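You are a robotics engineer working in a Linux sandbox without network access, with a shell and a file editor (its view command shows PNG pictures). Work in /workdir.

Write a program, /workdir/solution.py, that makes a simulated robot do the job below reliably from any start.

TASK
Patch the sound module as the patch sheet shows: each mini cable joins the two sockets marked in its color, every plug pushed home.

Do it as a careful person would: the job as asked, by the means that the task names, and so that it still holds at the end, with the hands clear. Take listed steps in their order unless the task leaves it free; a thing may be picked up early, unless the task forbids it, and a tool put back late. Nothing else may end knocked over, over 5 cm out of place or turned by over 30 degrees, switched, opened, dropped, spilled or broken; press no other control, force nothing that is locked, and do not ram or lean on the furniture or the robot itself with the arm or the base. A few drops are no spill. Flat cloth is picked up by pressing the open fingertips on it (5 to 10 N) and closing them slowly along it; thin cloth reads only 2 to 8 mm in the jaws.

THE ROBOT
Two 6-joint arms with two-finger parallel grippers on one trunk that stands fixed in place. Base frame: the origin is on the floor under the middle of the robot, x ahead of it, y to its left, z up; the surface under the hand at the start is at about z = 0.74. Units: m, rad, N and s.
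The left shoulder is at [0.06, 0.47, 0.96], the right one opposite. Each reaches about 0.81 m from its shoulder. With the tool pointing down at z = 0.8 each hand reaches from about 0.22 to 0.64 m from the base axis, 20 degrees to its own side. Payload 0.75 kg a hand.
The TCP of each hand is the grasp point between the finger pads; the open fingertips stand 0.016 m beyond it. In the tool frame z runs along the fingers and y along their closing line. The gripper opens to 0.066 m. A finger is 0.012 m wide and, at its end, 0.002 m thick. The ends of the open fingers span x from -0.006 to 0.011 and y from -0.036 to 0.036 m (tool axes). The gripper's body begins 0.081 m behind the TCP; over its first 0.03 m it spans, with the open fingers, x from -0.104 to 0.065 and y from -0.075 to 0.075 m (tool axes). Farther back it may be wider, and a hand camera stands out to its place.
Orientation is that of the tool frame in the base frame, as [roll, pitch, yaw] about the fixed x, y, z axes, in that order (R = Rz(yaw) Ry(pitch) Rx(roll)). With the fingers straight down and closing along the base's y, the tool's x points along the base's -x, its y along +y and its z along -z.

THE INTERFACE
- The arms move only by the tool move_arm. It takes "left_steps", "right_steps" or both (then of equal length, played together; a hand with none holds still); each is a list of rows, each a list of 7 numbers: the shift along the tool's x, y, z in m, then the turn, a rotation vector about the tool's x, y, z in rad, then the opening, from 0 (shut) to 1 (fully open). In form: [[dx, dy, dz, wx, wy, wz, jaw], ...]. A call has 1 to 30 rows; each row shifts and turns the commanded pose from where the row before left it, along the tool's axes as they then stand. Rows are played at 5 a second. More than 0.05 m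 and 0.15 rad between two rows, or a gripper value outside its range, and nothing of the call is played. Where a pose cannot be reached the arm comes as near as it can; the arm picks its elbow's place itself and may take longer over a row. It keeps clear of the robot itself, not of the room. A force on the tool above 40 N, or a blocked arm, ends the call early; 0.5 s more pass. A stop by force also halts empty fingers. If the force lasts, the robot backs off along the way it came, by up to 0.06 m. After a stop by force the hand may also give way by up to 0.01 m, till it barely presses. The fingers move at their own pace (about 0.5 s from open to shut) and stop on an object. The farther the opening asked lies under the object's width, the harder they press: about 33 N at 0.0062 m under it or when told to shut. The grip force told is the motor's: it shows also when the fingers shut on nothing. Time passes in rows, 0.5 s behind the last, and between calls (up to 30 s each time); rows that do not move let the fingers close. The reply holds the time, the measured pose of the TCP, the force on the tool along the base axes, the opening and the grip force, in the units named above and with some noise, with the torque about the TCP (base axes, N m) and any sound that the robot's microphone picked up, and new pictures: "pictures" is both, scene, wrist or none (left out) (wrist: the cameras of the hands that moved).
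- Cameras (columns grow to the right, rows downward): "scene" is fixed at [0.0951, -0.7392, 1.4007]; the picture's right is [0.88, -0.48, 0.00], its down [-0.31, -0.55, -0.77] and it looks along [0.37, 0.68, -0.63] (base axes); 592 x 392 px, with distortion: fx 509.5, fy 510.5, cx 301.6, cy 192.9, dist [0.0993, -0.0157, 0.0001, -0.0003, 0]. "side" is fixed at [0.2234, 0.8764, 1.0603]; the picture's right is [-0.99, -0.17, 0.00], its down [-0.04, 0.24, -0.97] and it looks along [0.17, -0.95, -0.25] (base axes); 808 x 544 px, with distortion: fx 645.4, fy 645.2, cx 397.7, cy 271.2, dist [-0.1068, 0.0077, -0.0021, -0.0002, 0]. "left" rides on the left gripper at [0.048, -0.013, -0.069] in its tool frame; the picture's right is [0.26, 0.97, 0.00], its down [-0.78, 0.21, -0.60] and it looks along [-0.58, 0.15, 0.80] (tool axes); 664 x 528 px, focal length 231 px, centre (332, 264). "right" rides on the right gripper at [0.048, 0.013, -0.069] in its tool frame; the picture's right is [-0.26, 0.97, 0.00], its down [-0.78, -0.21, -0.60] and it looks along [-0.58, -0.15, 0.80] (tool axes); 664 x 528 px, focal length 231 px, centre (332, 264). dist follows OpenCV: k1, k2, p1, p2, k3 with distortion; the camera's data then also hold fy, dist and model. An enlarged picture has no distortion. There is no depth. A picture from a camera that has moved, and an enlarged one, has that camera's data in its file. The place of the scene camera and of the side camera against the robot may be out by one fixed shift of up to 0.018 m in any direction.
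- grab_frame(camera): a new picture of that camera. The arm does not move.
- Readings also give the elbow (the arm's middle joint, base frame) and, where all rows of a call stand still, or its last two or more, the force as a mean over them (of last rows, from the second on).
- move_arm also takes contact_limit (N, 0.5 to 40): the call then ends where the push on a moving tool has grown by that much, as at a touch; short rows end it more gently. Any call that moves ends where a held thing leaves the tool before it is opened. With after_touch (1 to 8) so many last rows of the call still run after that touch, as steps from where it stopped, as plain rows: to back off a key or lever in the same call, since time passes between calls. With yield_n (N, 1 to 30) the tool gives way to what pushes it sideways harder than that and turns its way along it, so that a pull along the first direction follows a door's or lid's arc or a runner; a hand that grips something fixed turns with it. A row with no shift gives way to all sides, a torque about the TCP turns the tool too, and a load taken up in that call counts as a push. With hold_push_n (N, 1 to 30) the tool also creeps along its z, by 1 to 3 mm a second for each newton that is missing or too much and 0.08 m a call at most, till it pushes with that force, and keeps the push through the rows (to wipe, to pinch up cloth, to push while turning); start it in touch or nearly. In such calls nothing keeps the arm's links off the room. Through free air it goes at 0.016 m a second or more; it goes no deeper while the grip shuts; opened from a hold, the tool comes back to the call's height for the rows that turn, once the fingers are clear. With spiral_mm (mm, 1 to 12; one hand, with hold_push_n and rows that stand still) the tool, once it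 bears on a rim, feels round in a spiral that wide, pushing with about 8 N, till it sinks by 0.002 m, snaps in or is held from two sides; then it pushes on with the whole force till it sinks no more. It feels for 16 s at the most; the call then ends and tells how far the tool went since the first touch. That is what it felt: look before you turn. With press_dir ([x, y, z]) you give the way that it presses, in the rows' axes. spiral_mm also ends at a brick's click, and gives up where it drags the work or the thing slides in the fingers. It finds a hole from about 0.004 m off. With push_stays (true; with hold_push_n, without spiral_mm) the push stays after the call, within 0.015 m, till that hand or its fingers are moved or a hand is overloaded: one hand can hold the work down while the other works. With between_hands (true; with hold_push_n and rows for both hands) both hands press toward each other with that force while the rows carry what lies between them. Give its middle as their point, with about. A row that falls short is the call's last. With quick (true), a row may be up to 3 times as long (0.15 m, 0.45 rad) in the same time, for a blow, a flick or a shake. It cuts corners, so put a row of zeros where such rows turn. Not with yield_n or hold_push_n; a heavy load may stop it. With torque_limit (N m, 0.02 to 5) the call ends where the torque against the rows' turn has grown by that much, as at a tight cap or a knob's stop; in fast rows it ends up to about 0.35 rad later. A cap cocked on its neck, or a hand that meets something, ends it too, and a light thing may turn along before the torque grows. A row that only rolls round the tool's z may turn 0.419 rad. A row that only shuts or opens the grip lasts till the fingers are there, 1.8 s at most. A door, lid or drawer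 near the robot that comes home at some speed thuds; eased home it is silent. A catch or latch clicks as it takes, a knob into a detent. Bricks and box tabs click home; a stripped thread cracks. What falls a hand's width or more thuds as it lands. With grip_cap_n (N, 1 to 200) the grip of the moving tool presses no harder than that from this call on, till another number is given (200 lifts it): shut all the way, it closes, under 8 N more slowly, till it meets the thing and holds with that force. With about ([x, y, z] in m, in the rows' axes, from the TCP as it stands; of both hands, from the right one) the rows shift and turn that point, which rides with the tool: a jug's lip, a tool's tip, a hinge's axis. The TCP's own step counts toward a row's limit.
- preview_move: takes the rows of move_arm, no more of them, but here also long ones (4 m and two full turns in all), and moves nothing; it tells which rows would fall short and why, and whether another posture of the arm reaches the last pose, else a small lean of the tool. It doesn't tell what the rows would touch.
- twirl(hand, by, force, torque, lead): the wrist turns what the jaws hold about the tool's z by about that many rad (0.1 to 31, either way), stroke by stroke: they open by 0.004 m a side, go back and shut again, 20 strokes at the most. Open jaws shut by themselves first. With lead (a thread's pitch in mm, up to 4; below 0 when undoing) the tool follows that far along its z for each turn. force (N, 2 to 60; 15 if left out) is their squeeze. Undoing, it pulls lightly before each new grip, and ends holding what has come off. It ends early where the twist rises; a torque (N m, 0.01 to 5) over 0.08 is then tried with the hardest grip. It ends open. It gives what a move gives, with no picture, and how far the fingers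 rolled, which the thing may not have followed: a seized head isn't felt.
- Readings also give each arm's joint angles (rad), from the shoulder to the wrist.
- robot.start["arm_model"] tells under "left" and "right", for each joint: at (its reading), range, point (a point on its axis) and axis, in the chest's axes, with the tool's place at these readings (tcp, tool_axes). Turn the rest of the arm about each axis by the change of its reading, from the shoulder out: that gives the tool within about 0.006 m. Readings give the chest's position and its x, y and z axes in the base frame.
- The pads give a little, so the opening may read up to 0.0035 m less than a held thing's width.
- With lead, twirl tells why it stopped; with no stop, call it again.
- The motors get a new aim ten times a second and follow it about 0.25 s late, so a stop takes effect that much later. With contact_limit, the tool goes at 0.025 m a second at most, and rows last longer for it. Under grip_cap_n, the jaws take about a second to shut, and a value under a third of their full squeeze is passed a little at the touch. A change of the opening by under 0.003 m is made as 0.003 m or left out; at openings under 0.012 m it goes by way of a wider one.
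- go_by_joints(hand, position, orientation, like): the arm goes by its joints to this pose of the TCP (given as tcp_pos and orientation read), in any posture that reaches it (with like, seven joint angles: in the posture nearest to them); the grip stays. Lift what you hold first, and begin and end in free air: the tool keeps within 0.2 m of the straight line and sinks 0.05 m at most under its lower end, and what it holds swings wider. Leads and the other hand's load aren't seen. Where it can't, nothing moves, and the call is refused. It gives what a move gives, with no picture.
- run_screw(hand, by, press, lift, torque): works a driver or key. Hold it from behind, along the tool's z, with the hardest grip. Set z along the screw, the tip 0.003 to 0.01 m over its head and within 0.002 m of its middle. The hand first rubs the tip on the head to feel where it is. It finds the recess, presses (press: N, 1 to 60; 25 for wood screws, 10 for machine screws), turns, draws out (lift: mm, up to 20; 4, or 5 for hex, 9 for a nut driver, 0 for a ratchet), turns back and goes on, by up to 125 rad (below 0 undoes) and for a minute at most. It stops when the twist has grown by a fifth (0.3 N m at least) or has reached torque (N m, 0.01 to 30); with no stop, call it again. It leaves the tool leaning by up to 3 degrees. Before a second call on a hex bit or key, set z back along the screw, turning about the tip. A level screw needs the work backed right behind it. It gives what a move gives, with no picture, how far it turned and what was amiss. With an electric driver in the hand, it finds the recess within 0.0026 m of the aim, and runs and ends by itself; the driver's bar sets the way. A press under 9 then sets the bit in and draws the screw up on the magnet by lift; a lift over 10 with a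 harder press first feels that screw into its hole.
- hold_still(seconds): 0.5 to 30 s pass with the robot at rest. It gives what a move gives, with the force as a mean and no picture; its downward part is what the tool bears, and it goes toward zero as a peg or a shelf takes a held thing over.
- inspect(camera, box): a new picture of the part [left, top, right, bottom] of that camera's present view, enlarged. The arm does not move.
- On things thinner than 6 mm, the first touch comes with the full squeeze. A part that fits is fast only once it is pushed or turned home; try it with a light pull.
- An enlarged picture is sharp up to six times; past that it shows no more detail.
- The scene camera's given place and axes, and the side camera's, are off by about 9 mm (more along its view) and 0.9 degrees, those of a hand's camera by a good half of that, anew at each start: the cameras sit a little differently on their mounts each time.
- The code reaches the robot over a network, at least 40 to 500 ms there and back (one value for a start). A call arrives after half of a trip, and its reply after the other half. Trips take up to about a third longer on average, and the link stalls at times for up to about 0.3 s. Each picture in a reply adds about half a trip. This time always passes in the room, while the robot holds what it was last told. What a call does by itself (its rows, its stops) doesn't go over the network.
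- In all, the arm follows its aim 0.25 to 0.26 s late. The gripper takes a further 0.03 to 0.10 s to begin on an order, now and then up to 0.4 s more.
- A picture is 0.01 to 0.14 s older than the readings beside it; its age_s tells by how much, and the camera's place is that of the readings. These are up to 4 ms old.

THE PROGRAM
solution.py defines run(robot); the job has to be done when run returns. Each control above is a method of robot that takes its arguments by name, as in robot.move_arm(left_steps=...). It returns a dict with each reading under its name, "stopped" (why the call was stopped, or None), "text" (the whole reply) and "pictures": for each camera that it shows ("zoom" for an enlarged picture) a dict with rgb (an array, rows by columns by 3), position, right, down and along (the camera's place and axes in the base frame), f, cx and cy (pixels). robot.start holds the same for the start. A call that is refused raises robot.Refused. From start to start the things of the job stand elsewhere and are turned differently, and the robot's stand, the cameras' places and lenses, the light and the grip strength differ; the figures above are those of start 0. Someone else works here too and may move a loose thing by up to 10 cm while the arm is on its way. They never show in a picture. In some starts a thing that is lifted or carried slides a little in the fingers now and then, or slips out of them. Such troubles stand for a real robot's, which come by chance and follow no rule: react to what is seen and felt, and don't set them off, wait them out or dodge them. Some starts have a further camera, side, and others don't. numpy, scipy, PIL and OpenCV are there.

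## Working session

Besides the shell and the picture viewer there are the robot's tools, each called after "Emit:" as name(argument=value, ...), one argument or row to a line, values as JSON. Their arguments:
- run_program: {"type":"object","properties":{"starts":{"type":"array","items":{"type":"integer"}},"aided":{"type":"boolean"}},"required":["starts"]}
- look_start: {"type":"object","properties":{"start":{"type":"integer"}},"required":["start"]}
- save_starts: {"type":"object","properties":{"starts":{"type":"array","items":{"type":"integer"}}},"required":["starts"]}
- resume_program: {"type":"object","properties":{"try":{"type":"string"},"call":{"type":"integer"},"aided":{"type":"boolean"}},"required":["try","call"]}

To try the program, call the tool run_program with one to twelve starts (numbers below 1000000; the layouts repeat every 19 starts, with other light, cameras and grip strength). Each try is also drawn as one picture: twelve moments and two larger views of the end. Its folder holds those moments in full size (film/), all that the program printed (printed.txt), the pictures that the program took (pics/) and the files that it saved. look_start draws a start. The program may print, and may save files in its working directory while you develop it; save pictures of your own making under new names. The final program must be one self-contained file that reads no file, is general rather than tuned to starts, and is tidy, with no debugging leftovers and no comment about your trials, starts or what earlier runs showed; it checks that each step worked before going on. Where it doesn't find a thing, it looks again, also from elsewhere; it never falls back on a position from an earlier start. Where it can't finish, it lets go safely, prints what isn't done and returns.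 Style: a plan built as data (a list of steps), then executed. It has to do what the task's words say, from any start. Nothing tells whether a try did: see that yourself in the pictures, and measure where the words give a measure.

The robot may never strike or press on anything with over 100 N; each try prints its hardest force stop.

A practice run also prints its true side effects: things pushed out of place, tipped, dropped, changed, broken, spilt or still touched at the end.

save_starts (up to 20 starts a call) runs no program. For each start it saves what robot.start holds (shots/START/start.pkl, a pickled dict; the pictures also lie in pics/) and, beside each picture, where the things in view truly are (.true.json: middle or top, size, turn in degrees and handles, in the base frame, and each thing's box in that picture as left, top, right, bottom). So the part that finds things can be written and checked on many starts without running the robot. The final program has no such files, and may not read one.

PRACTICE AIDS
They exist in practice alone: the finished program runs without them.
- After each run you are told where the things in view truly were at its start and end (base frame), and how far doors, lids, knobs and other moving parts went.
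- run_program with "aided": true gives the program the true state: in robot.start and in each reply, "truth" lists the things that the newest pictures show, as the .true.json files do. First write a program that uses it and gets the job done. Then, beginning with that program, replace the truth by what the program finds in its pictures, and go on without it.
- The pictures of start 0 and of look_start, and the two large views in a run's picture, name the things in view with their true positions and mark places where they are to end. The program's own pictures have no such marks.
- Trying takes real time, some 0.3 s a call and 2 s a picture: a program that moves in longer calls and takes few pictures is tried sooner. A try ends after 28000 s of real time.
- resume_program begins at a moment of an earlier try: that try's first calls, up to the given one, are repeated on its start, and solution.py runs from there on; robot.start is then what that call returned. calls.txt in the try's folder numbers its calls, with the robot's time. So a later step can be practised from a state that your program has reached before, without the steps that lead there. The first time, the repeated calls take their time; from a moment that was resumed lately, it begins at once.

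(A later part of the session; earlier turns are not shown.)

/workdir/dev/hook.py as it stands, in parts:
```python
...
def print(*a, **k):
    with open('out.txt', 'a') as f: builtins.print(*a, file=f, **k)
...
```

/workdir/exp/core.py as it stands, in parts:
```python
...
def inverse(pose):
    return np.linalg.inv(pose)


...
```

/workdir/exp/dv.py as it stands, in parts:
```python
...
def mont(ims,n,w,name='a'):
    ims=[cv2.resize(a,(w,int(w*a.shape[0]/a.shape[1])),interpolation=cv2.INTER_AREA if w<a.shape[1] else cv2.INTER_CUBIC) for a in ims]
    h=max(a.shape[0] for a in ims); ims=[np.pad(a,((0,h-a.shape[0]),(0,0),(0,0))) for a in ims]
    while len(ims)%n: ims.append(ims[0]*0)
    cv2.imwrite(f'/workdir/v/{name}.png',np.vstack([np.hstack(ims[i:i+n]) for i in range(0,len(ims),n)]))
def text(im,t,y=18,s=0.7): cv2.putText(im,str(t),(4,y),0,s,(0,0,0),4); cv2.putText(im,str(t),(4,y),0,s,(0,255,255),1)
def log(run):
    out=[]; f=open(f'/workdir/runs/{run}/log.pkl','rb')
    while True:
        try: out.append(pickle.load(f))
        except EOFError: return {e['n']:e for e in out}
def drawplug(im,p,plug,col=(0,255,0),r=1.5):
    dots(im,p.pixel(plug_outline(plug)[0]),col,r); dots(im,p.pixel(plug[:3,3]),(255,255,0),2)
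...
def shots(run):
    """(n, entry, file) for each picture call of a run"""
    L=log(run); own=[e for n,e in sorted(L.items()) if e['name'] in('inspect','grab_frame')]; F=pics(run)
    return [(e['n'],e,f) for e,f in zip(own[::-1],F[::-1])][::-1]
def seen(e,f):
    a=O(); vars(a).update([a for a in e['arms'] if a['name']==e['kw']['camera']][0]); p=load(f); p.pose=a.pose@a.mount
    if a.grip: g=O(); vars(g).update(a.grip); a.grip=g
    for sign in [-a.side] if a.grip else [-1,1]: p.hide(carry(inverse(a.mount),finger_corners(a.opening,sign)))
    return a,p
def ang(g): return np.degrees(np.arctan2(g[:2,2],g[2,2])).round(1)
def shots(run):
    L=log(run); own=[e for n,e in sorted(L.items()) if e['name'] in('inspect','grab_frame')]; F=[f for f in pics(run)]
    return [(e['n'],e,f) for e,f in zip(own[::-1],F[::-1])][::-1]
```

```bash
cd /workdir; cut -c1-170 runs/023_start0/out.txt; echo =======; cut -c1-200 runs/023_start1/out.txt
```

```text
[8 t=8 cpu=3] pick green
   pick [np.float64(1.91), np.float64(inf), np.float64(0.52), np.float64(inf)] left [0.473 0.232 0.742] 90.0 0.027
   not seen 0.025
   grasp 0.02 [-3.2 -0.1 49.5] [ 0.  -0.4 -1.3] [-0.99  0.15  0.07] [ 6.6 -3.9 -1.3]
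   grasp 0 [ 0.4  0.9 29.4] [-0.2  0.2  0.9] [-0.99  0.15  0.03] [-0.1 -0.4  1.9]
   not seen 0.025
   grasp 0 [-0.8 -1.3 -0.6] [ 0.  -0.4 -0.7] [-0.99  0.14  0.08] [-7.7  3.9  5.9]
   shut 0.0097 [-4.8  0.9  4.2]
[23 t=27 cpu=4] take_hanging
   grasp 0.03 [ 13.6 -27.   74.3] [-4.2 -5.7  4.3] [-0.01  0.14 -0.99] [-0.5 -2.9  0.9]
   grasp 0 [-5.1  0.1 33.8] [ 2.1 -0.8 -2.2] [ 0.04  0.12 -0.99] [0.2 4.4 0.2]
   grasp 0 [-4.3 -0.6 -0.2] [ 0.6 -6.9 -0.6] [ 0.12  0.2  -0.97] [-1.6 -4.3 -0.2]
   grasp 0 [-1.6 -0.8 -0.5] [-0.2 -1.9 -0.4] [ 0.14  0.23 -0.96] [ 1.4  5.9 -1. ]
   shut 0.0081 [1.6 4.1 0.4]
   grip 0.79 [  1.6   1.9 -30. ] [51.3  4.8]
[34 t=40 cpu=4] take_hanging
   grasp 0.03 [35.9 13.7 60.2] [  7.4  21.3 -12.2] [-0.4   0.13 -0.91] [ 0.4 -3.8  0. ]
   grasp 0 [-21.   24.7  46.9] [-2.9  4.2  1.4] [-0.4   0.21 -0.89] [-1.1  5.1 -2.2]
   grasp 0 [-9.7  5.5  2.8] [ 0.4  2.5 -1.2] [-0.45  0.22 -0.87] [-2.2  5.2 -1.5]
   grasp 0 [-13.7   4.3   4.1] [-0.8  1.   0.7] [-0.44  0.24 -0.86] [-3.2  4.4 -2.4]
   grasp 0 [-17.3   6.4   5.2] [ 0.9 -1.  -0.2] [-0.45  0.2  -0.87] [-4.5  5.4 -3. ]
   grasp 0 [-21.9   7.    4.4] [-2.2 -1.7  2.9] [-0.39  0.22 -0.89] [-3.1  5.7 -3.2]
   grasp 0 [-19.1   9.6   1.6] [ 7.6 -4.4 -6.2] [-0.46  0.05 -0.88] [-4.5  7.1 -2.7]
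   grasp 0 [-25.9  17.   -5.3] [-11.4   7.   10.6] [-0.33  0.31 -0.89] [ 5.9 -7.2  2.9]
   grasp 0 [-15.2 -23.7 -19.9] [-24.1 -39.4  16. ] [ 0.46  0.11 -0.88] [-5.7  8.3 -3.4]
green: the green plug does not keep still
[57 t=70 cpu=5] recover green
   grip 0.77 [  1.9   3.5 -29.6] [50.3  1.8]
[59 t=71 cpu=6] take_hanging
   grasp 0.03 [ 20.   38.6 106. ] [-1.2 18.5  1.8] [-0.15  0.25 -0.96] [ 0.7 -4.   0.1]
   grasp 0 [-3.2 -0.9 26. ] [ 2.4  6.6 -2.9] [-0.28  0.3  -0.91] [-1.4  5.4 -2.3]
   grasp 0 [-6.9  2.1  3.6] [-0.7  3.6  0.7] [-0.31  0.36 -0.88] [-1.9  5.3 -2.1]
   grasp 0 [-16.3   3.8   4.8] [ 0.  -0.3  0. ] [-0.31  0.35 -0.88] [-2.3  6.9 -2.6]
   grasp 0 [-16.8   2.1   3.3] [-1.3  3.   1.2] [-0.32  0.41 -0.86] [-3.   7.4 -2.8]
   grasp 0 [-28.3   6.1   0.7] [ 1.  -3.1 -1.5] [-0.32  0.35 -0.88] [-3.8  7.3 -4. ]
   grasp 0 [-27.5  -0.7  -3.8] [-13.8  -5.4  13.9] [ 0.01  0.48 -0.88] [-3.8  7.6 -3.4]
   grasp 0 [-14.1   3.5  -9.4] [ 28.8 -26.3 -30. ] [-0.31 -0.29 -0.91] [-2.6  7.7 -2.5]
   not seen 0.025
   grasp 0 [ 20.2  24.8 -17.2] [-31.7  12.5  34.3] [ 0.2   0.34 -0.92] [ 3.3 -6.3  0.7]
green: the green plug does not keep still
[81 t=96 cpu=7] recover green
   grip 0.8 [  2.1   4.2 -29.3] [50.   1.5]
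[83 t=97 cpu=7] take_hanging
   grasp 0.03 [ 29.5  48.  107.5] [ 0.4 25.  -0.7] [-0.25  0.3  -0.92] [ 0.7 -5.2  1.1]
   grasp 0 [-0.5 -3.8 26.1] [ 1.2  1.5 -1.5] [-0.28  0.3  -0.91] [-2.8  5.2 -2.8]
   grasp 0 [-4.9  2.   3.8] [-0.   6.2 -0.6] [-0.36  0.36 -0.86] [-1.6  5.2 -1.6]
   grasp 0 [-19.2   3.8   4.5] [-0.8  1.3  0.7] [-0.36  0.38 -0.85] [-3.5  6.3 -2.8]
   grasp 0 [-26.6   4.3   0.3] [-2.4 -0.7  2.4] [-0.31  0.4  -0.86] [-3.2  6.2 -2.8]
   grasp 0 [-29.6  10.5   0.5] [ 11.3  -5.3 -11.5] [-0.48  0.15 -0.87] [-3.8  8.9 -1.9]
   not seen 0.025
   grasp 0 [-21.5   2.  -16. ] [-25.4 -10.6  27.7] [ 0.14  0.4  -0.91] [-1.6  4.  -0.6]
   grasp 0 [-13.8  -3.4  -7.3] [ 27.1  -7.1 -30.8] [-0.36 -0.09 -0.93] [ 2.4 -5.6  0.3]
   grasp 0 [ 5.6 12.1 -6.7] [-29.1 -12.8  32.1] [ 0.35  0.19 -0.92] [ 3.7 -6.6  1.8]
green: the green plug does not keep still
[105 t=123 cpu=8] recover green
   grip 0.81 [  2.    3.9 -29.7] [52.6  2. ]
[107 t=124 cpu=8] take_hanging
   grasp 0.03 [ 24.6  41.6 102.7] [ 0.2 24.7 -0.3] [-0.25  0.3  -0.92] [ 1.1 -4.8  0.1]
   grasp 0 [-1.6 -4.1 25.2] [ 1.1  2.6 -1.3] [-0.3   0.31 -0.9 ] [-1.9  5.3 -2.4]
   grasp 0 [-7.6  1.4  2.9] [-0.1  3.8  0.1] [-0.35  0.36 -0.87] [-2.   6.4 -1.4]
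   grasp 0 [-17.8   2.4   5. ] [-0.5  0.   0.2] [-0.35  0.36 -0.87] [-3.   6.7 -2.4]
   grasp 0 [-19.4   1.1   3. ] [-1.3  1.4  1.8] [-0.33  0.4  -0.85] [-2.5  6.5 -3.2]
   grasp 0 [-24.6   4.6   1.3] [ 4.9 -3.2 -5.1] [-0.4   0.28 -0.87] [-3.1  7.2 -3.7]
   grasp 0 [-25.6  -2.4  -5.2] [-21.9 -12.4  21.5] [ 0.15  0.43 -0.89] [-3.8  5.7 -2.3]
   grasp 0 [-10.3  -3.8 -13.4] [ 29.2 -14.6 -32.6] [-0.32 -0.19 -0.93] [ 2.8 -9.5  2.7]
   grasp 0 [18.2 22.2 -4.4] [-25.8  10.5  28.2] [ 0.1   0.34 -0.94] [ 3.3 -7.4  1.5]
green: the green plug does not keep still
[127 t=148 cpu=9] recover green
   grip 0.77 [  2.    3.9 -29.8] [53.3  2.3]
[129 t=149 cpu=10] take_hanging
   grasp 0.03 [ 25.   46.1 101.7] [-1.1 19.6  1.8] [-0.15  0.26 -0.95] [ 0.4 -4.9  1.2]
   grasp 0 [-1.9  0.5 23.9] [ 3.   6.7 -3.7] [-0.29  0.3  -0.91] [-2.5  5.6 -1.4]
   grasp 0 [-7.3  1.8  1.4] [-0.5  4.1 -0.1] [-0.33  0.36 -0.87] [-1.3  5.8 -2. ]
   grasp 0 [-17.7   2.8   4.2] [-0.8 -0.5  0.7] [-0.32  0.36 -0.88] [-3.5  6.6 -1.3]
   grasp 0 [-18.4  -0.2   2. ] [-2.3 -0.7  2.1] [-0.28  0.39 -0.88] [-3.7  6.8 -1.9]
   grasp 0 [-20.3   2.7   3. ] [ 6.3 -0.9 -6.5] [-0.39  0.28 -0.88] [-3.9  8.1 -2.6]
   grasp 0 [-23.9  -1.5  -4.5] [-19.1 -12.4  19.6] [ 0.11  0.4  -0.91] [-2.4  6.1 -1.9]
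   grasp 0 [-8.3 -4.  -9.4] [ 26.   -7.  -29.2] [-0.35 -0.08 -0.93] [ 2.8 -9.8  0.2]
   grasp 0 [ 8.3 16.7 -1.3] [-24.4  -0.1  27.2] [ 0.15  0.29 -0.94] [ 3.3 -6.4  1.2]
green: the green plug does not keep still
[149 t=172 cpu=11] recover green
   grip 0.77 [  2.2   4.6 -29.4] [51.1  2.3]
[151 t=172 cpu=11] finish
[151 t=172 cpu=11] lay_down
Not done: the green cable is not patched.
Not done: the yellow cable is not patched.
Not done: the red cable is not patched.
Not done: the purple cable is not patched.
Not done: the blue cable is not patched.
Not done: the orange cable is not patched.
=======
[8 t=9 cpu=3] pick green
   pick [np.float64(3.06), np.float64(8.29), np.float64(0.68), np.float64(5.8)] left [0.333 0.117 0.735] 90.0 0.027
   grasp 0.02 [11.  -9.3 55.9] [0.  0.1 1.5] [-1.    0.05 -0.08] [1.  0.7 1.5]
   grasp 0 [-2.7 -3.6 17.3] [-0.1 -0.5 -0.4] [-0.99  0.05 -0.14] [-1.3  1.3  2.2]
   STOPPED 15 stopped in row 2 (left hand): the force on the tool passed its limit at 40 N (the readings are from after the stop); the commanded pose is now the measured one
green: a move ended early (stopped in row 2 (left hand): the force on the tool passed its limit at 40 N (the readings are from after the stop); the commanded pose is now the measured one)
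[15 t=17 cpu=3] recover green
[17 t=20 cpu=3] pick green
   pick [np.float64(3.0), np.float64(7.0), np.float64(0.69), np.float64(6.3)] left [0.333 0.116 0.737] 90.0 0.027
   grasp 0.02 [11.8 -6.6 66.2] [0.  0.2 1.4] [-0.99  0.04 -0.1 ] [ 0.6 -1.5  1.2]
   grasp 0 [ 2.4 -1.7 24.3] [-0.3  0.2 -0.5] [-0.98  0.04 -0.21] [-3.5  2.7  1.9]
   grasp 0 [2.1 0.8 5.4] [-0.6  0.6  1. ] [-0.97  0.06 -0.25] [-7.2 10.9 14.5]
   grasp 0 [2.2 0.9 5.2] [0.1 0.2 0.2] [-0.96  0.05 -0.27] [-11.1  15.5  21.5]
   grasp 0 [2.  0.8 5.3] [-0.2  0.3 -0.5] [-0.96  0.05 -0.28] [-6.8 14.6 33. ]
green: the green plug does not keep still
[30 t=30 cpu=4] recover green
   STOPPED 31 stopped in row 1 (left hand): the force on the tool passed its limit at 40 N (the readings are from after the stop); the commanded pose is now the measured one
[32 t=32 cpu=4] pick green
   pick [np.float64(3.12), np.float64(7.25), np.float64(0.7), np.float64(6.54)] left [0.333 0.115 0.737] 90.0 0.027
   grasp 0.02 [ 8.7 -7.4 63.7] [0.  0.1 1. ] [-0.99  0.05 -0.11] [ 0.1 -1.   1.4]
   grasp 0 [-1.6 -5.3 20.3] [-0.1 -0.2  0. ] [-0.99  0.04 -0.15] [-3.1  2.7  1.9]
   grasp 0 [ 1.  -0.3  6.2] [-0.2  0.6  1.1] [-0.98  0.06 -0.17] [-9.4 12.9 18.5]
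   grasp 0 [ 1.1 -0.   5.8] [ 0.2 -0.   0.6] [-0.98  0.06 -0.17] [-14.1  21.4  26.5]
   STOPPED 43 stopped in row 1 (left hand): the force on the tool passed its limit at 52 N (the readings are from after the stop); the commanded pose is now the measured one
green: a move ended early (stopped in row 1 (left hand): the force on the tool passed its limit at 52 N (the readings are from after the stop); the commanded pose is now the measured one)
[43 t=40 cpu=5] recover green
[45 t=42 cpu=5] pick green
   pick [np.float64(0.69), np.float64(6.43), np.float64(3.06), np.float64(7.0)] left [0.333 0.115 0.737] 90.0 0.027
   grasp 0.02 [12.2 -3.  66.7] [0.  0.4 1.1] [-0.99  0.05 -0.11] [ 0.7 -0.1  2.3]
   grasp 0 [-0.2 -5.  20.9] [ 0.1 -0.1 -0.5] [-0.98  0.04 -0.18] [ 0.4 -1.1  1.6]
   grasp 0 [2.5 0.9 5.8] [-0.4  0.3  1.5] [-0.97  0.06 -0.23] [-12.5  16.1  17.8]
   grasp 0 [2.5 1.  5.7] [-0.3  0.4  0.3] [-0.97  0.05 -0.24] [-13.7  18.8  24.8]
   grasp 0 [2.3 1.1 5.9] [-0.3  0.3  0.2] [-0.96  0.06 -0.26] [-13.5  21.7  30.9]
green: the green plug does not keep still
[58 t=52 cpu=6] recover green
[60 t=54 cpu=6] pick green
   pick [np.float64(3.0), np.float64(6.89), np.float64(0.7), np.float64(6.43)] left [0.333 0.115 0.739] 90.0 0.027
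   grasp 0.02 [13.3 -4.1 67.8] [0.  0.6 0.5] [-0.99  0.05 -0.09] [-0.4 -0.9  2.3]
   grasp 0 [-3.2 -5.8 18.7] [ 0.5 -0.2  0.1] [-0.99  0.05 -0.12] [-1.2  1.5  2.2]
   grasp 0 [-2.8 -0.4  6.1] [-0.2 -0.2  0.8] [-0.99  0.06 -0.13] [-10.   16.   20.1]
   STOPPED 69 stopped in row 1 (left hand): the force on the tool passed its limit at 45 N (the readings are from after the stop); the commanded pose is now the measured one
green: a move ended early (stopped in row 1 (left hand): the force on the tool passed its limit at 45 N (the readings are from after the stop); the commanded pose is now the measured one)
[69 t=61 cpu=7] recover green
[71 t=64 cpu=7] finish
[71 t=64 cpu=7] lay_down
Not done: the green cable is not patched.
Not done: the yellow cable is not patched.
Not done: the red cable is not patched.
Not done: the purple cable is not patched.
Not done: the blue cable is not patched.
Not done: the orange cable is not patched.
```

```bash
cd /workdir && cut -c1-150 runs/023_start2/out.txt | grep -v "Not done" | sed 's/np.float64//g' | head -70; echo =======; cut -c1-150 runs/023_start3/out.txt | grep -v "Not done" | sed 's/np.float64//g'
```

```text
[8 t=10 cpu=3] pick green
   pick [(1.25), (inf), (0.37), (inf)] left [0.289 0.281 0.739] 90.0 0.027
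   grasp 0.02 [-3.8 -2.  61. ] [ 0.  -0.2 -0.9] [-0.98  0.19 -0.03] [ 0.5 -0.6  2.1]
   grasp 0 [ -1.1 -39.1  14.4] [ 0.  -0.2 -5.2] [-0.96  0.1  -0.27] [-3.4  3.2  1.8]
   not seen 0.025
   grasp 0 [ 0.1 -7.5 10. ] [-0.3  0.8  5.2] [-0.95  0.2  -0.22] [-13.4  18.3  28.3]
   STOPPED 19 stopped in row 2 (left hand): the force on the tool passed its limit at 49 N (the readings are from after the stop); the commanded pose 
green: a move ended early (stopped in row 2 (left hand): the force on the tool passed its limit at 49 N (the readings are from after the stop); the co
[19 t=24 cpu=4] recover green
[21 t=27 cpu=4] pick green
   pick [(1.26), (inf), (0.47), (inf)] left [0.291 0.281 0.717] 90.0 0.027
   grasp 0.02 [ 2.3 -3.3 35.1] [-0.   0.3 -0.8] [-0.97  0.22  0.05] [ 1.5 -2.1  2.5]
   grasp 0 [ -2.3 -33.4  21.8] [-0.4  0.2 -3. ] [-0.97  0.17 -0.15] [ 1.9 -0.7  1.4]
   STOPPED 28 stopped in row 3 (left hand): the force on the tool passed its limit at 40 N (the readings are from after the stop); the commanded pose 
green: a move ended early (stopped in row 3 (left hand): the force on the tool passed its limit at 40 N (the readings are from after the stop); the co
[28 t=35 cpu=4] recover green
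[30 t=38 cpu=4] pick green
   pick [(0.38), (inf), (1.26), (inf)] left [0.289 0.277 0.739] 90.0 0.027
   grasp 0.02 [ 0.5  0.8 65.2] [0.  0.  0.5] [-0.98  0.21 -0.03] [ 0.8 -1.   2.4]
   grasp 0 [-2.3  1.2 17.2] [-0.3  0.   0.1] [-0.98  0.21 -0.04] [ 1.5 -1.2  1.3]
   grasp 0 [0.2 0.7 2.7] [-0.2  0.1  0.1] [-0.98  0.2   0.09] [-15.    6.8  28. ]
   grasp 0 [-0.1  0.9  3.6] [-0.3  0.1 -0.8] [-0.98  0.18  0.08] [-16.6   7.1  33.1]
   grasp 0 [0.4 0.5 3.2] [-0.1  0.1  0.2] [-0.98  0.18  0.09] [-4.   1.3 11.3]
   shut 0.0103 [-2.5  7.8 24.7]
[46 t=62 cpu=5] take_hanging
   not seen 0.07
   grasp 0.03 [ 15.4  -0.6 141. ] [-1.4 -2.5  1.4] [ 0.02  0.06 -1.  ] [ 0.4 -3.3 -0.3]
   not seen 0.025
   grasp 0 [ 24.5 -18.3  -5.2] [ 1.9  8.5 -1.6] [-0.03 -0.08 -1.  ] [-1.3 -3.5  0.3]
   grasp 0 [-1.6 -0.3 -0.4] [-0.5  1.7  0.5] [-0.06 -0.1  -0.99] [ 0.8  0.4 -3.7]
   shut 0.0095 [-0.2  1.5  1.3]
   grip 0.55 [  1.5  -1.  -34.3] [47.6  8.1]
[59 t=80 cpu=6] take_hanging
   grasp 0.03 [ 5.9 49.  87.5] [ 2.7  8.1 -3.5] [-0.13  0.05 -0.99] [ 1.  -4.4  0.7]
   grasp 0 [ 4.3  2.  29. ] [ 0.3  1.7 -1. ] [-0.16  0.06 -0.99] [-1.4  4.7 -0.9]
   grasp 0 [-6.1  4.8  8.3] [ 1.8 -1.9 -2.1] [-0.18  0.   -0.98] [-2.4  4.6 -1.9]
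   grasp 0 [-8.1  8.7  6.8] [ 0.5 -1.8 -0.5] [-0.17 -0.03 -0.99] [-0.6  0.5  1.8]
   grasp 0 [-5.5  7.7  1.8] [-1.  -3.1  1.3] [-0.12 -0.06 -0.99] [-3.9  4.4 -0.9]
   grasp 0 [-1.   2.6 -0.4] [-0.7 -0.4  1.2] [-0.1  -0.05 -0.99] [ 2.6 -5.3  0.8]
   shut 0.0095 [ 2.  -3.8  0.1]
   grip 0.81 [ -1.    0.1 -33. ] [52.5 -7.3]
[77 t=106 cpu=7] plug_in ('right', (1, 2), 48)
   panel [ 8.1 -4.7 -7.3] 264 0.85
   grip 0.97 [  1.4   0.3 -33.2] [50.7  8.5]
   pin [-0.7 -3.5 28. ] [-2.8 -1.9] 120 0.84 [-3.2 -5.9  1.4]
   grip 0.92 [  1.4   0.3 -33.2] [50.2  8.1]
   pin [-1.7  2.5  8.4] [0.4 0.1] 133 0.82 [0.5 0.8 2.2]
   grip 1.0 [  1.4   0.4 -33.1] [51.   8.4]
   pin [-0.3  0.   1.9] [-0.6 -0.2] 126 0.78 [0.6 1.3 1.4]
   grip 0.97 [  1.3  -0.1 -33.5] [48.6  7.1]
   pin [ 2.3  1.1 -5.1] [1.6 0.8] 126 0.76 [-4.6 -6.7  4.8]
   grip 0.92 [  1.5   0.5 -33.5] [43.1  6.9]
   pin [ 2.   1.1 -7.7] [5.5 4.1] 126 0.75 [ 8.1 11.1 -1. ]
   grip 0.88 [  1.6   1.5 -33.4] [39.1  5.8]
   pin [ 3.   1.6 -7.4] [8.6 6. ] 125 0.75 [10.7 15.1 -7. ]
green: the green plug did not find its socket
[91 t=127 cpu=8] recover green
   grip 0.87 [ -0.6  -2.  -33.6] [53.4 -6.6]
   grip 0.89 [  1.7   2.3 -33.1] [35.8  6.7]
[96 t=132 cpu=9] take_hanging
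   STOPPED 98 stopped in row 4 (right hand): the arm was blocked; the commanded pose is now the measured one
green: a move ended early (stopped in row 4 (right hand): the arm was blocked; the commanded pose is now the measured one)
[98 t=136 cpu=9] recover green
   grip 0.92 [ -0.7  -0.7 -33.2] [53.1 -5.8]
   grip 0.82 [  1.7   1.7 -33.5] [33.2  8.2]
[103 t=140 cpu=9] take_hanging
   STOPPED 105 stopped in row 4 (right hand): the arm was blocked; the commanded pose is now the measured one
green: a move ended early (stopped in row 4 (right hand): the arm was blocked; the commanded pose is now the measured one)
[105 t=144 cpu=9] recover green
   grip 0.88 [ -0.5  -0.3 -33.4] [52.9 -1.4]
=======
[8 t=8 cpu=3] pick green
   pick [(0.77), (inf), (2.43), (inf)] left [0.474 0.266 0.733] 90.0 0.027
   grasp 0.02 [ 2.6 31.4 46.5] [0.  0.5 1.3] [-0.88  0.47  0.  ] [ 0.2 -0.9  2.3]
   grasp 0 [ 2.6 -3.  17.6] [-0.5  0.   0.1] [-0.88  0.47  0.05] [-4.9  0.7  0.8]
   grasp 0 [-0.5 -2.1  2.9] [-0.1  0.3  0. ] [-0.88  0.47  0.05] [-0.3  4.3 12.2]
   grasp 0 [-0.5 -2.1  3.1] [ 0.  -0.2  0.3] [-0.88  0.47  0.05] [-9.9  6.6 10.8]
   grasp 0 [-0.4 -1.9  3. ] [ 0.  -0.2  0.2] [-0.88  0.47  0.08] [-7.6  8.9 15.7]
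   shut 0.0129 [-4.6 13.5 21.4]
[24 t=30 cpu=4] take_hanging
   grasp 0.03 [ -8.7 -27.3 127.2] [-6.9  2.   8. ] [-0.16  0.09 -0.98] [-0.4 -3.6 -0.9]
   grasp 0 [-0.7 -0.6 22.2] [-0.6  2.9  1.3] [-0.21  0.06 -0.98] [-1.9 -4.7 -0.7]
   grasp 0 [-6.  -1.3 -0.4] [-0.   1.1  1.2] [-0.24  0.03 -0.97] [-2.8 -5.1 -1. ]
   grasp 0 [-3.6  0.4 -4.9] [0.5 0.6 0. ] [-0.25  0.01 -0.97] [-2.8 -5.9 -1.1]
   grasp 0 [-1.3  0.  -2.4] [-0.2 -2.1 -0.4] [-0.23  0.04 -0.97] [-1.3 -4.2 -1.9]
   grasp 0 [-2.6 -2.8 -4.3] [-0.   0.4  0.6] [-0.25  0.02 -0.97] [2.2 6.7 1.1]
   grasp 0 [-2.1  0.9 -1.2] [ 0.5 -1.2 -0.6] [-0.23  0.03 -0.97] [ 0.9 -0.7 -3.8]
   grasp 0 [ 2.7 -0.4  2. ] [-0.1 -0.5 -0.4] [-0.22  0.05 -0.98] [2.8 7.  1.2]
   grasp 0 [1.6 2.  1.5] [-0.1  1.1 -0.1] [-0.23  0.03 -0.97] [2.1 6.3 0.9]
   shut 0.0096 [-1.3 -3.6  0. ]
   grip 0.8 [  1.4  -0.6 -36.8] [49.2 11.9]
[46 t=49 cpu=5] take_hanging
   HEARD 49 heard: thud
   HEARD 50 heard: thud, thud
   not seen 0.07
   not seen 0.06
   grasp 0.03 [-46.   17.4   9.5] [-0.9 -6.5  0.8] [ 0.08 -0.04 -1.  ] [ 0.2 -4.7  0. ]
   grasp 0 [ 7.  -0.3 23.7] [ 1.2  7.5 -1. ] [-0.03  0.05 -1.  ] [-1.   0.1 -2.1]
   grasp 0 [ 3.6 -1.5  3.6] [0.1 1.8 0.4] [-0.04  0.06 -1.  ] [-1.1  5.  -2.3]
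   grasp 0 [ 1.6 -1.3  1.1] [0.1 1.8 0. ] [-0.06  0.08 -0.99] [-1.2  4.7 -1.9]
   shut 0.0088 [-1.1  4.6  0.5]
   grip 0.91 [ -1.2   0.1 -35.4] [ 57.7 -10.2]
[64 t=69 cpu=6] plug_in ('right', (1, 2), 48)
   panel [-13.4  12.4  -2.1] 277 0.85
   grip 0.95 [  1.3  -0.3 -36.8] [47.9  9.2]
   pin [ 2.4 -8.  18.5] [ 1.6 -1.5] 150 0.81 [-5.  -6.4  0.9]
   grip 0.95 [  1.2  -0.5 -37.3] [44.5  7.2]
   pin [ 5.6  1.  10.1] [3.4 1.6] 146 0.8 [-5.1 -7.6  2.1]
   grip 0.98 [  1.3  -0.4 -36.9] [46.6  8.3]
   pin [1.4 2.  4.7] [-2.  -0.4] 140 0.76 [-4.8 -8.6  1.3]
   grip 0.98 [  1.1  -0.2 -36.9] [46.5  6.8]
   pin [ 1.6  0.9 -3.1] [ 0.5 -0.5] 143 0.78 [ 6.5  9.4 -1.9]
   grip 1.0 [  1.2  -0.4 -37.2] [45.   6.2]
   pin [ 1.7  0.1 -1.6] [1.4 0.6] 149 0.8 [ 4.3  8.3 -2.9]
   grip 1.0 [  1.2   0.2 -37.1] [43.4  5.5]
   pin [-0.2 -1.2  3.2] [1.1 0.7] 146 0.78 [-0.6 -1.2 -4.2]
   grip 0.95 [  1.2  -0.8 -37.3] [45.1  6.2]
   pin [0.2 0.3 9.7] [-1.5 -0.1] 147 0.79 [-4.7 -6.8  0.7]
   grip 0.98 [  1.2   0.4 -37.2] [42.   4.8]
   pin [1.  3.2 7. ] [2.9 2. ] 145 0.78 [1.  1.5 1.6]
   grip 0.98 [  1.2  -0.6 -37.2] [45.4  6.3]
   pin [ 2.3 -0.7 -0.9] [0.2 0.7] 140 0.76 [-1.4 -0.3  3.7]
   grip 0.97 [  1.2   0.7 -36.9] [41.6  4.2]
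   pin [ 1.7  1.  -4. ] [3.6 1.8] 146 0.78 [3.4 4.1 2. ]
   grip 0.97 [  1.2   0.8 -37. ] [39.4  2.5]
   pin [ 1.5  0.9 -4.9] [5.9 2.2] 150 0.8 [ 4.3  5.3 -0.4]
   HEARD 89 heard: snap
   push 30 None True [-3.9 -7.2  4.1]
   grip 0.83 [  1.7   3.8 -36. ] [28.9 -0.1]
   pin [  6.5   3.6 -14.3] [15.   7.4] 135 0.71 [-3.9 -7.2  4.1]
[92 t=97 cpu=8] plug_in ('left', (1, 1), 48)
   panel [-10.1  -6.5   3.2] 222 0.81
   grip 0.85 [ -1.3   0.9 -35.2] [58.1 -9.3]
   pin [ 0.6 -2.4 29. ] [-0.8  0. ] 98 0.77 [-4.2  3.6  2.3]
   grip 1.0 [ -1.   -0.4 -35.5] [ 61.1 -10.5]
   pin [0.9 0.  8.6] [-2.8  0.2] 109 0.76 [ 0.6 -0.6  1.3]
   grip 0.88 [ -1.2   0.5 -35.9] [55.5 -7.7]
   pin [ 1.2  1.3 -1.1] [5.5 0.1] 123 0.76 [ 0.4 -0.3  1.9]
   grip 0.85 [ -1.4   2.1 -35. ] [ 63.8 -12.3]
   pin [-6.5  0.1 -1.3] [-8.4  0.1] 121 0.74 [ 3.1 -0.9  0.6]
   grip 0.94 [ -1.   -0.4 -35.5] [59.8 -9.9]
   pin [5.2 0.9 5.6] [3.9 0.1] 114 0.74 [ 0.8 -0.5  2.3]
   grip 0.76 [ -1.2   0.6 -36. ] [59.3 -9.1]
   pin [-1.2 -0.3 -1. ] [0.2 0.4] 120 0.72 [ 0.4  0.2 -0.9]
   grip 0.97 [ -1.1  -0.2 -35.6] [59.1 -9.3]
   pin [1.  1.1 1.7] [0.1 0.3] 118 0.75 [ 2.2 -3.5 -0.4]
   grip 0.79 [ -1.1  -0.  -35.6] [57.1 -8.2]
   pin [-0.3 -1.4  2.4] [ 1.9 -0.1] 127 0.77 [ 3.6 -3.6  0.3]
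   grip 0.71 [ -1.1  -0.1 -35.5] [59.3 -9.3]
   pin [-0.4 -0.9  2.6] [ 0.1 -0.6] 117 0.73 [-2.6  3.9  2.2]
   grip 0.91 [ -1.1   0.3 -35.4] [59.  -9.2]
   pin [-2.4 -0.2 -1.4] [ 0.  -0.9] 122 0.73 [ 3.9 -1.6 -0.6]
   grip 0.85 [ -1.2   0.9 -36. ] [58.2 -7.3]
   pin [-2.6  0.2 -2.3] [ 0.5 -0.1] 126 0.75 [ 5.1 -4.6  0.1]
green: the green plug did not find its socket
[116 t=119 cpu=10] recover green
   grip 0.85 [ -1.3   1.2 -35.3] [56.1 -6.3]
[119 t=121 cpu=10] plug_in ('left', (1, 1), 48)
   panel [-8.6 -5.4  3.5] 219 0.84
   grip 0.85 [ -1.1   0.6 -35.4] [56.  -6.2]
   pin [ 1.3 -0.6 37.6] [ 0.2 -0.6] 93 0.78 [-2.9  2.9  1.6]
   grip 1.0 [ -1.2   0.8 -35.4] [54.3 -5.8]
   pin [ 1.  -1.7  9.9] [1.7 0. ] 110 0.79 [-2.5  3.   1.6]
   grip 0.88 [ -1.2   0.7 -35.5] [57.5 -7. ]
   pin [ 0.4 -1.9  3.2] [-2.8 -0.6] 108 0.73 [-3.1  4.3  3.1]
   grip 0.85 [ -1.2   0.9 -35.3] [58.7 -7.8]
   pin [ 0.4 -0.7  0.2] [-1.1 -0.2] 114 0.75 [ 0.7 -0.8  2.4]
   grip 0.82 [ -1.    0.2 -35.4] [60.3 -6.3]
   pin [ 1.9 -0.1  0. ] [-1.7  1.3] 106 0.71 [-5.1  6.7 10.1]
   grip 0.85 [ -1.    0.2 -35.5] [58.8 -5.1]
   pin [-0.3  0.  -6.8] [-0.6  2.2] 116 0.73 [ 4.5 -5.7  1.3]
   HEARD 134 heard: snap
   push 30 None True [-1.1  2.2  4.1]
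   grip 0.91 [ -1.3   0.9 -33.8] [59.1 -7.4]
   pin [  0.3   0.1 -14.4] [-1.  1.] 110 0.71 [-1.1  2.2  4.1]
[137 t=137 cpu=11] pick yellow
   pick [(0.37), (inf), (0.36), (inf)] left [0.338 0.412 0.743] 90.0 0.027
   grasp 0.02 [-2.6 -4.9 61. ] [-0.   0.3 -0.2] [-0.97  0.22  0.05] [ 1.1 -0.1  2.1]
   grasp 0 [-5.4  1.8 19.5] [-0.3 -0.5 -0. ] [-0.97  0.22  0.07] [-1.9  0.9  1.1]
   grasp 0 [-2.7  0.4 -0.4] [ 0.1 -0.3  0.3] [-0.97  0.23  0.04] [-3.9  1.3  2. ]
   shut 0.0098 [-2.6 -0.1  2.9]
[148 t=152 cpu=12] take_hanging
   grasp 0.03 [ 51.7 -11.4  66.2] [-1.6 14.4  2.3] [-0.18 -0.17 -0.97] [-0.3 -2.6 -0.3]
   grasp 0 [-15.5   2.9  43.5] [-0.9 -5.7  0.4] [-0.13 -0.09 -0.99] [-0.4 -4.3 -1. ]
   grasp 0 [ -0.7 -26.7   6. ] [ 1.6  7.  -1.9] [-0.16 -0.2  -0.96] [-1.   1.   1.6]
   grasp 0 [-19.1  12.5   4.9] [  0.3 -10.8  -0.2] [-0.06 -0.07 -1.  ] [-1.3 -5.2 -1. ]
   grasp 0 [-4.6  6.2  2.9] [-0.2 -1.9  0.4] [-0.05 -0.05 -1.  ] [1.  3.1 1.3]
   grasp 0 [-2.7 -3.5  1.2] [-0.5  2.6  0.9] [-0.09 -0.07 -0.99] [0.6 1.4 2.7]
   grasp 0 [-2.2 -0.3 -2.8] [-0.  -0.5  0. ] [-0.08 -0.07 -0.99] [-1.4 -4.6 -0.4]
   grasp 0 [-0.9 -1.6 -2.3] [0.3 0.3 0.2] [-0.09 -0.07 -0.99] [2.7 6.7 0.1]
   grasp 0 [-0.1 -0.5  0.5] [0.3 1.1 0.3] [-0.1  -0.08 -0.99] [ 0.9 -0.4 -2.6]
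   shut 0.0095 [0.4 2.  0. ]
   grip 0.74 [  1.5   0.9 -35.3] [51.4 13.9]
[169 t=171 cpu=13] take_hanging
   grasp 0.03 [-17.3  33.8 116.2] [-8.9 -0.7  9.7] [ 0.21  0.11 -0.97] [ 1.2 -5.   0.5]
   grasp 0 [ 4.7 -2.  29. ] [-0.8 -1.1 -0.3] [ 0.23  0.1  -0.97] [-1.8  4.8 -1. ]
   grasp 0 [ 4.5 -1.4 -0.1] [1.3 4.8 0.1] [ 0.17  0.15 -0.97] [-1.1  2.7  0. ]
   grasp 0 [ 3.1  0.7 -3.2] [-0.4 -2.5  0.3] [ 0.2   0.12 -0.97] [-2.   5.  -0.6]
   grasp 0 [-1.7  5.3 -4.9] [ 0.6  3.  -0.4] [ 0.16  0.16 -0.97] [ 1.8 -6.6 -0.7]
   grasp 0 [ 0.9 -0.9  0.8] [-0.7 -2.3  0.1] [ 0.19  0.13 -0.97] [ 0.9  0.6 -3.3]
   shut 0.0093 [ 0.5 -3.1 -0.1]
   grip 0.88 [ -0.6  -1.2 -36.1] [50.1 -6.8]
[187 t=191 cpu=14] plug_in ('right', (1, 3), 48)
   panel [-11.6  14.2  -0.3] 308 0.86
   grip 0.92 [  1.5   0.9 -35.9] [43.1  7.8]
   pin [ 5.4  4.6 28.8] [8.2 2. ] 147 0.75 [-3.5 -5.2  1.6]
   grip 0.95 [  1.4   0.4 -35.6] [48.8 10.6]
   pin [-1.2  0.4 11.3] [-5.3 -1.6] 162 0.75 [-5.4 -7.   1. ]
   grip 0.97 [  1.4   0.  -35.8] [48.5 10.4]
   pin [1.2 4.1 5.4] [0.3 0.5] 158 0.71 [ 3.  5. -1.]
   grip 1.0 [  1.4   0.5 -35.6] [48.4 10.2]
   pin [-2.  -0.1 -0.1] [-0.1 -0.3] 162 0.71 [ 4.3  6.9 -0.3]
   grip 1.0 [  1.5   1.5 -35.1] [50.1 10.5]
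   pin [-2.5 -2.6  0.4] [-1.7 -1.2] 165 0.73 [-2.  -1.1 -2.5]
   grip 0.94 [  1.4   0.5 -35.6] [47.3  9.6]
   pin [2.9 1.2 2.3] [2.9 0.9] 164 0.73 [ 3.   5.5 -2.6]
   grip 1.0 [  1.5   1.4 -35.1] [50.2 10.7]
   pin [-2.7 -3.9  0.8] [-2.7 -1.6] 166 0.73 [-0.4 -0.6 -1.3]
   grip 1.0 [  1.5   1.  -35.2] [50.8 11. ]
   pin [-0.7 -1.   1. ] [-0.5 -0.3] 170 0.76 [ 2.5  5.1 -1.6]
   grip 1.0 [  1.4   0.7 -35.6] [47.9  9. ]
   pin [2.4 2.7 0.2] [2.8 0.6] 162 0.72 [-3.8 -4.8  3.1]
   grip 0.95 [  1.6   1.9 -35.3] [38.5  5.8]
   pin [2.3 1.4 0.3] [11.3  4.3] 170 0.74 [1.9 3.8 1.9]
   grip 1.0 [  1.7   3.1 -34.7] [33.7  4.7]
   pin [-0.   0.  -1.9] [15.3  6.2] 173 0.74 [4.9 6.9 0.4]
yellow: the yellow plug did not find its socket
[211 t=214 cpu=16] recover yellow
   grip 0.88 [ -0.8   0.2 -35.8] [48.4 -5.2]
   grip 0.87 [  1.8   2.8 -34.9] [30.   4.8]
[216 t=217 cpu=16] take_hanging
   grasp 0.03 [-21.9 -25.3 144.9] [-21.5 -10.8  19.7] [-0.27  0.44 -0.86] [1.6 4.1 0.7]
yellow: the right hand cannot go straight there
[222 t=230 cpu=16] recover yellow
   grip 0.88 [ -0.9   0.6 -35.7] [47.7 -5. ]
[224 t=230 cpu=17] take_hanging
   grasp 0.03 [-20.9 -28.1 145.1] [-22.2  -5.1  22.5] [-0.36  0.4  -0.84] [-1.3 -4.5 -1.3]
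   grasp 0 [ 4.4 10.4 14.4] [  3.4 -13.5 -13. ] [-0.06  0.48 -0.88] [-2.9 -4.   0.3]
yellow: the right hand cannot go straight there
[229 t=237 cpu=17] recover yellow
   grip 0.91 [ -0.8   0.3 -35.7] [48.7 -4.9]
[231 t=238 cpu=17] take_hanging
   grasp 0.03 [-20.8 -26.9 139.1] [-22.4  -9.8  20.9] [-0.3   0.44 -0.85] [ 0.7  4.3 -0.4]
yellow: the right hand cannot go straight there
[234 t=243 cpu=17] recover yellow
   grip 0.94 [ -0.8   0.5 -35.7] [47.7 -4.4]
[236 t=244 cpu=17] finish
[236 t=244 cpu=17] lay_down
```

```bash
cd /workdir
cat > exp/t9.py <<'EOF'
from dv import *
run=sys.argv[1]; ns=[int(a) for a in sys.argv[2:]]; ims=[]
S=shots(run); L=log(run)
for n,e,f in S:
    if n in ns:
        a,p=seen(e,f); im=cv2.imread(f)
        nxt=[x for x in L[n+1]['arms'] if x['name']==a.name][0]['grip']
        if nxt: drawplug(im,p,inverse(a.mount)@nxt['plug'],(0,0,255),1); text(im,f"{n} {ang(nxt['plug'])}")
        else: text(im,n)
        ims.append(im)
mont(ims,3,620)
EOF
cd exp; python3 - <<'EOF'
from dv import *
print([(n,e['kw']['camera'][0]) for n,e,f in shots('023_start3')])
EOF
python3 t9.py 023_start3 68 74 80 86 88 90
```

```text
[(2, 'l'), (3, 'r'), (5, 'l'), (7, 'l'), (8, 'r'), (10, 'l'), (12, 'l'), (14, 'l'), (16, 'l'), (18, 'l'), (20, 'l'), (27, 'r'), (29, 'r'), (31, 'r'), (33, 'r'), (35, 'r'), (37, 'r'), (39, 'r'), (41, 'r'), (43, 'r'), (46, 'r'), (52, 'l'), (54, 'l'), (56, 'l'), (58, 'l'), (60, 'l'), (62, 'l'), (64, 'l'), (66, 'r'), (68, 'r'), (70, 'r'), (72, 'r'), (74, 'r'), (76, 'r'), (78, 'r'), (80, 'r'), (82, 'r'), (84, 'r'), (86, 'r'), (88, 'r'), (90, 'r'), (94, 'l'), (96, 'l'), (98, 'l'), (100, 'l'), (102, 'l'), (104, 'l'), (106, 'l'), (108, 'l'), (110, 'l'), (112, 'l'), (114, 'l'), (116, 'l'), (119, 'l'), (121, 'l'), (123, 'l'), (125, 'l'), (127, 'l'),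 (129, 'l'), (131, 'l'), (133, 'l'), (135, 'l'), (139, 'l'), (141, 'l'), (143, 'l'), (145, 'l'), (151, 'r'), (153, 'r'), (155, 'r'), (157, 'r'), (159, 'r'), (161, 'r'), (163, 'r'), (165, 'r'), (167, 'r'), (169, 'r'), (175, 'l'), (177, 'l'), (179, 'l'), (181, 'l'), (183, 'l'), (185, 'l'), (187, 'l'), (189, 'r'), (191, 'r'), (193, 'r'), (195, 'r'), (197, 'r'), (199, 'r'), (201, 'r'), (203, 'r'), (205, 'r'), (207, 'r'), (209, 'r'), (211, 'r'), (213, 'l'), (216, 'r'), (222, 'r'), (224, 'l'), (227, 'r'), (229, 'r'), (231, 'l'), (234, 'r'), (236, 'l')]
```

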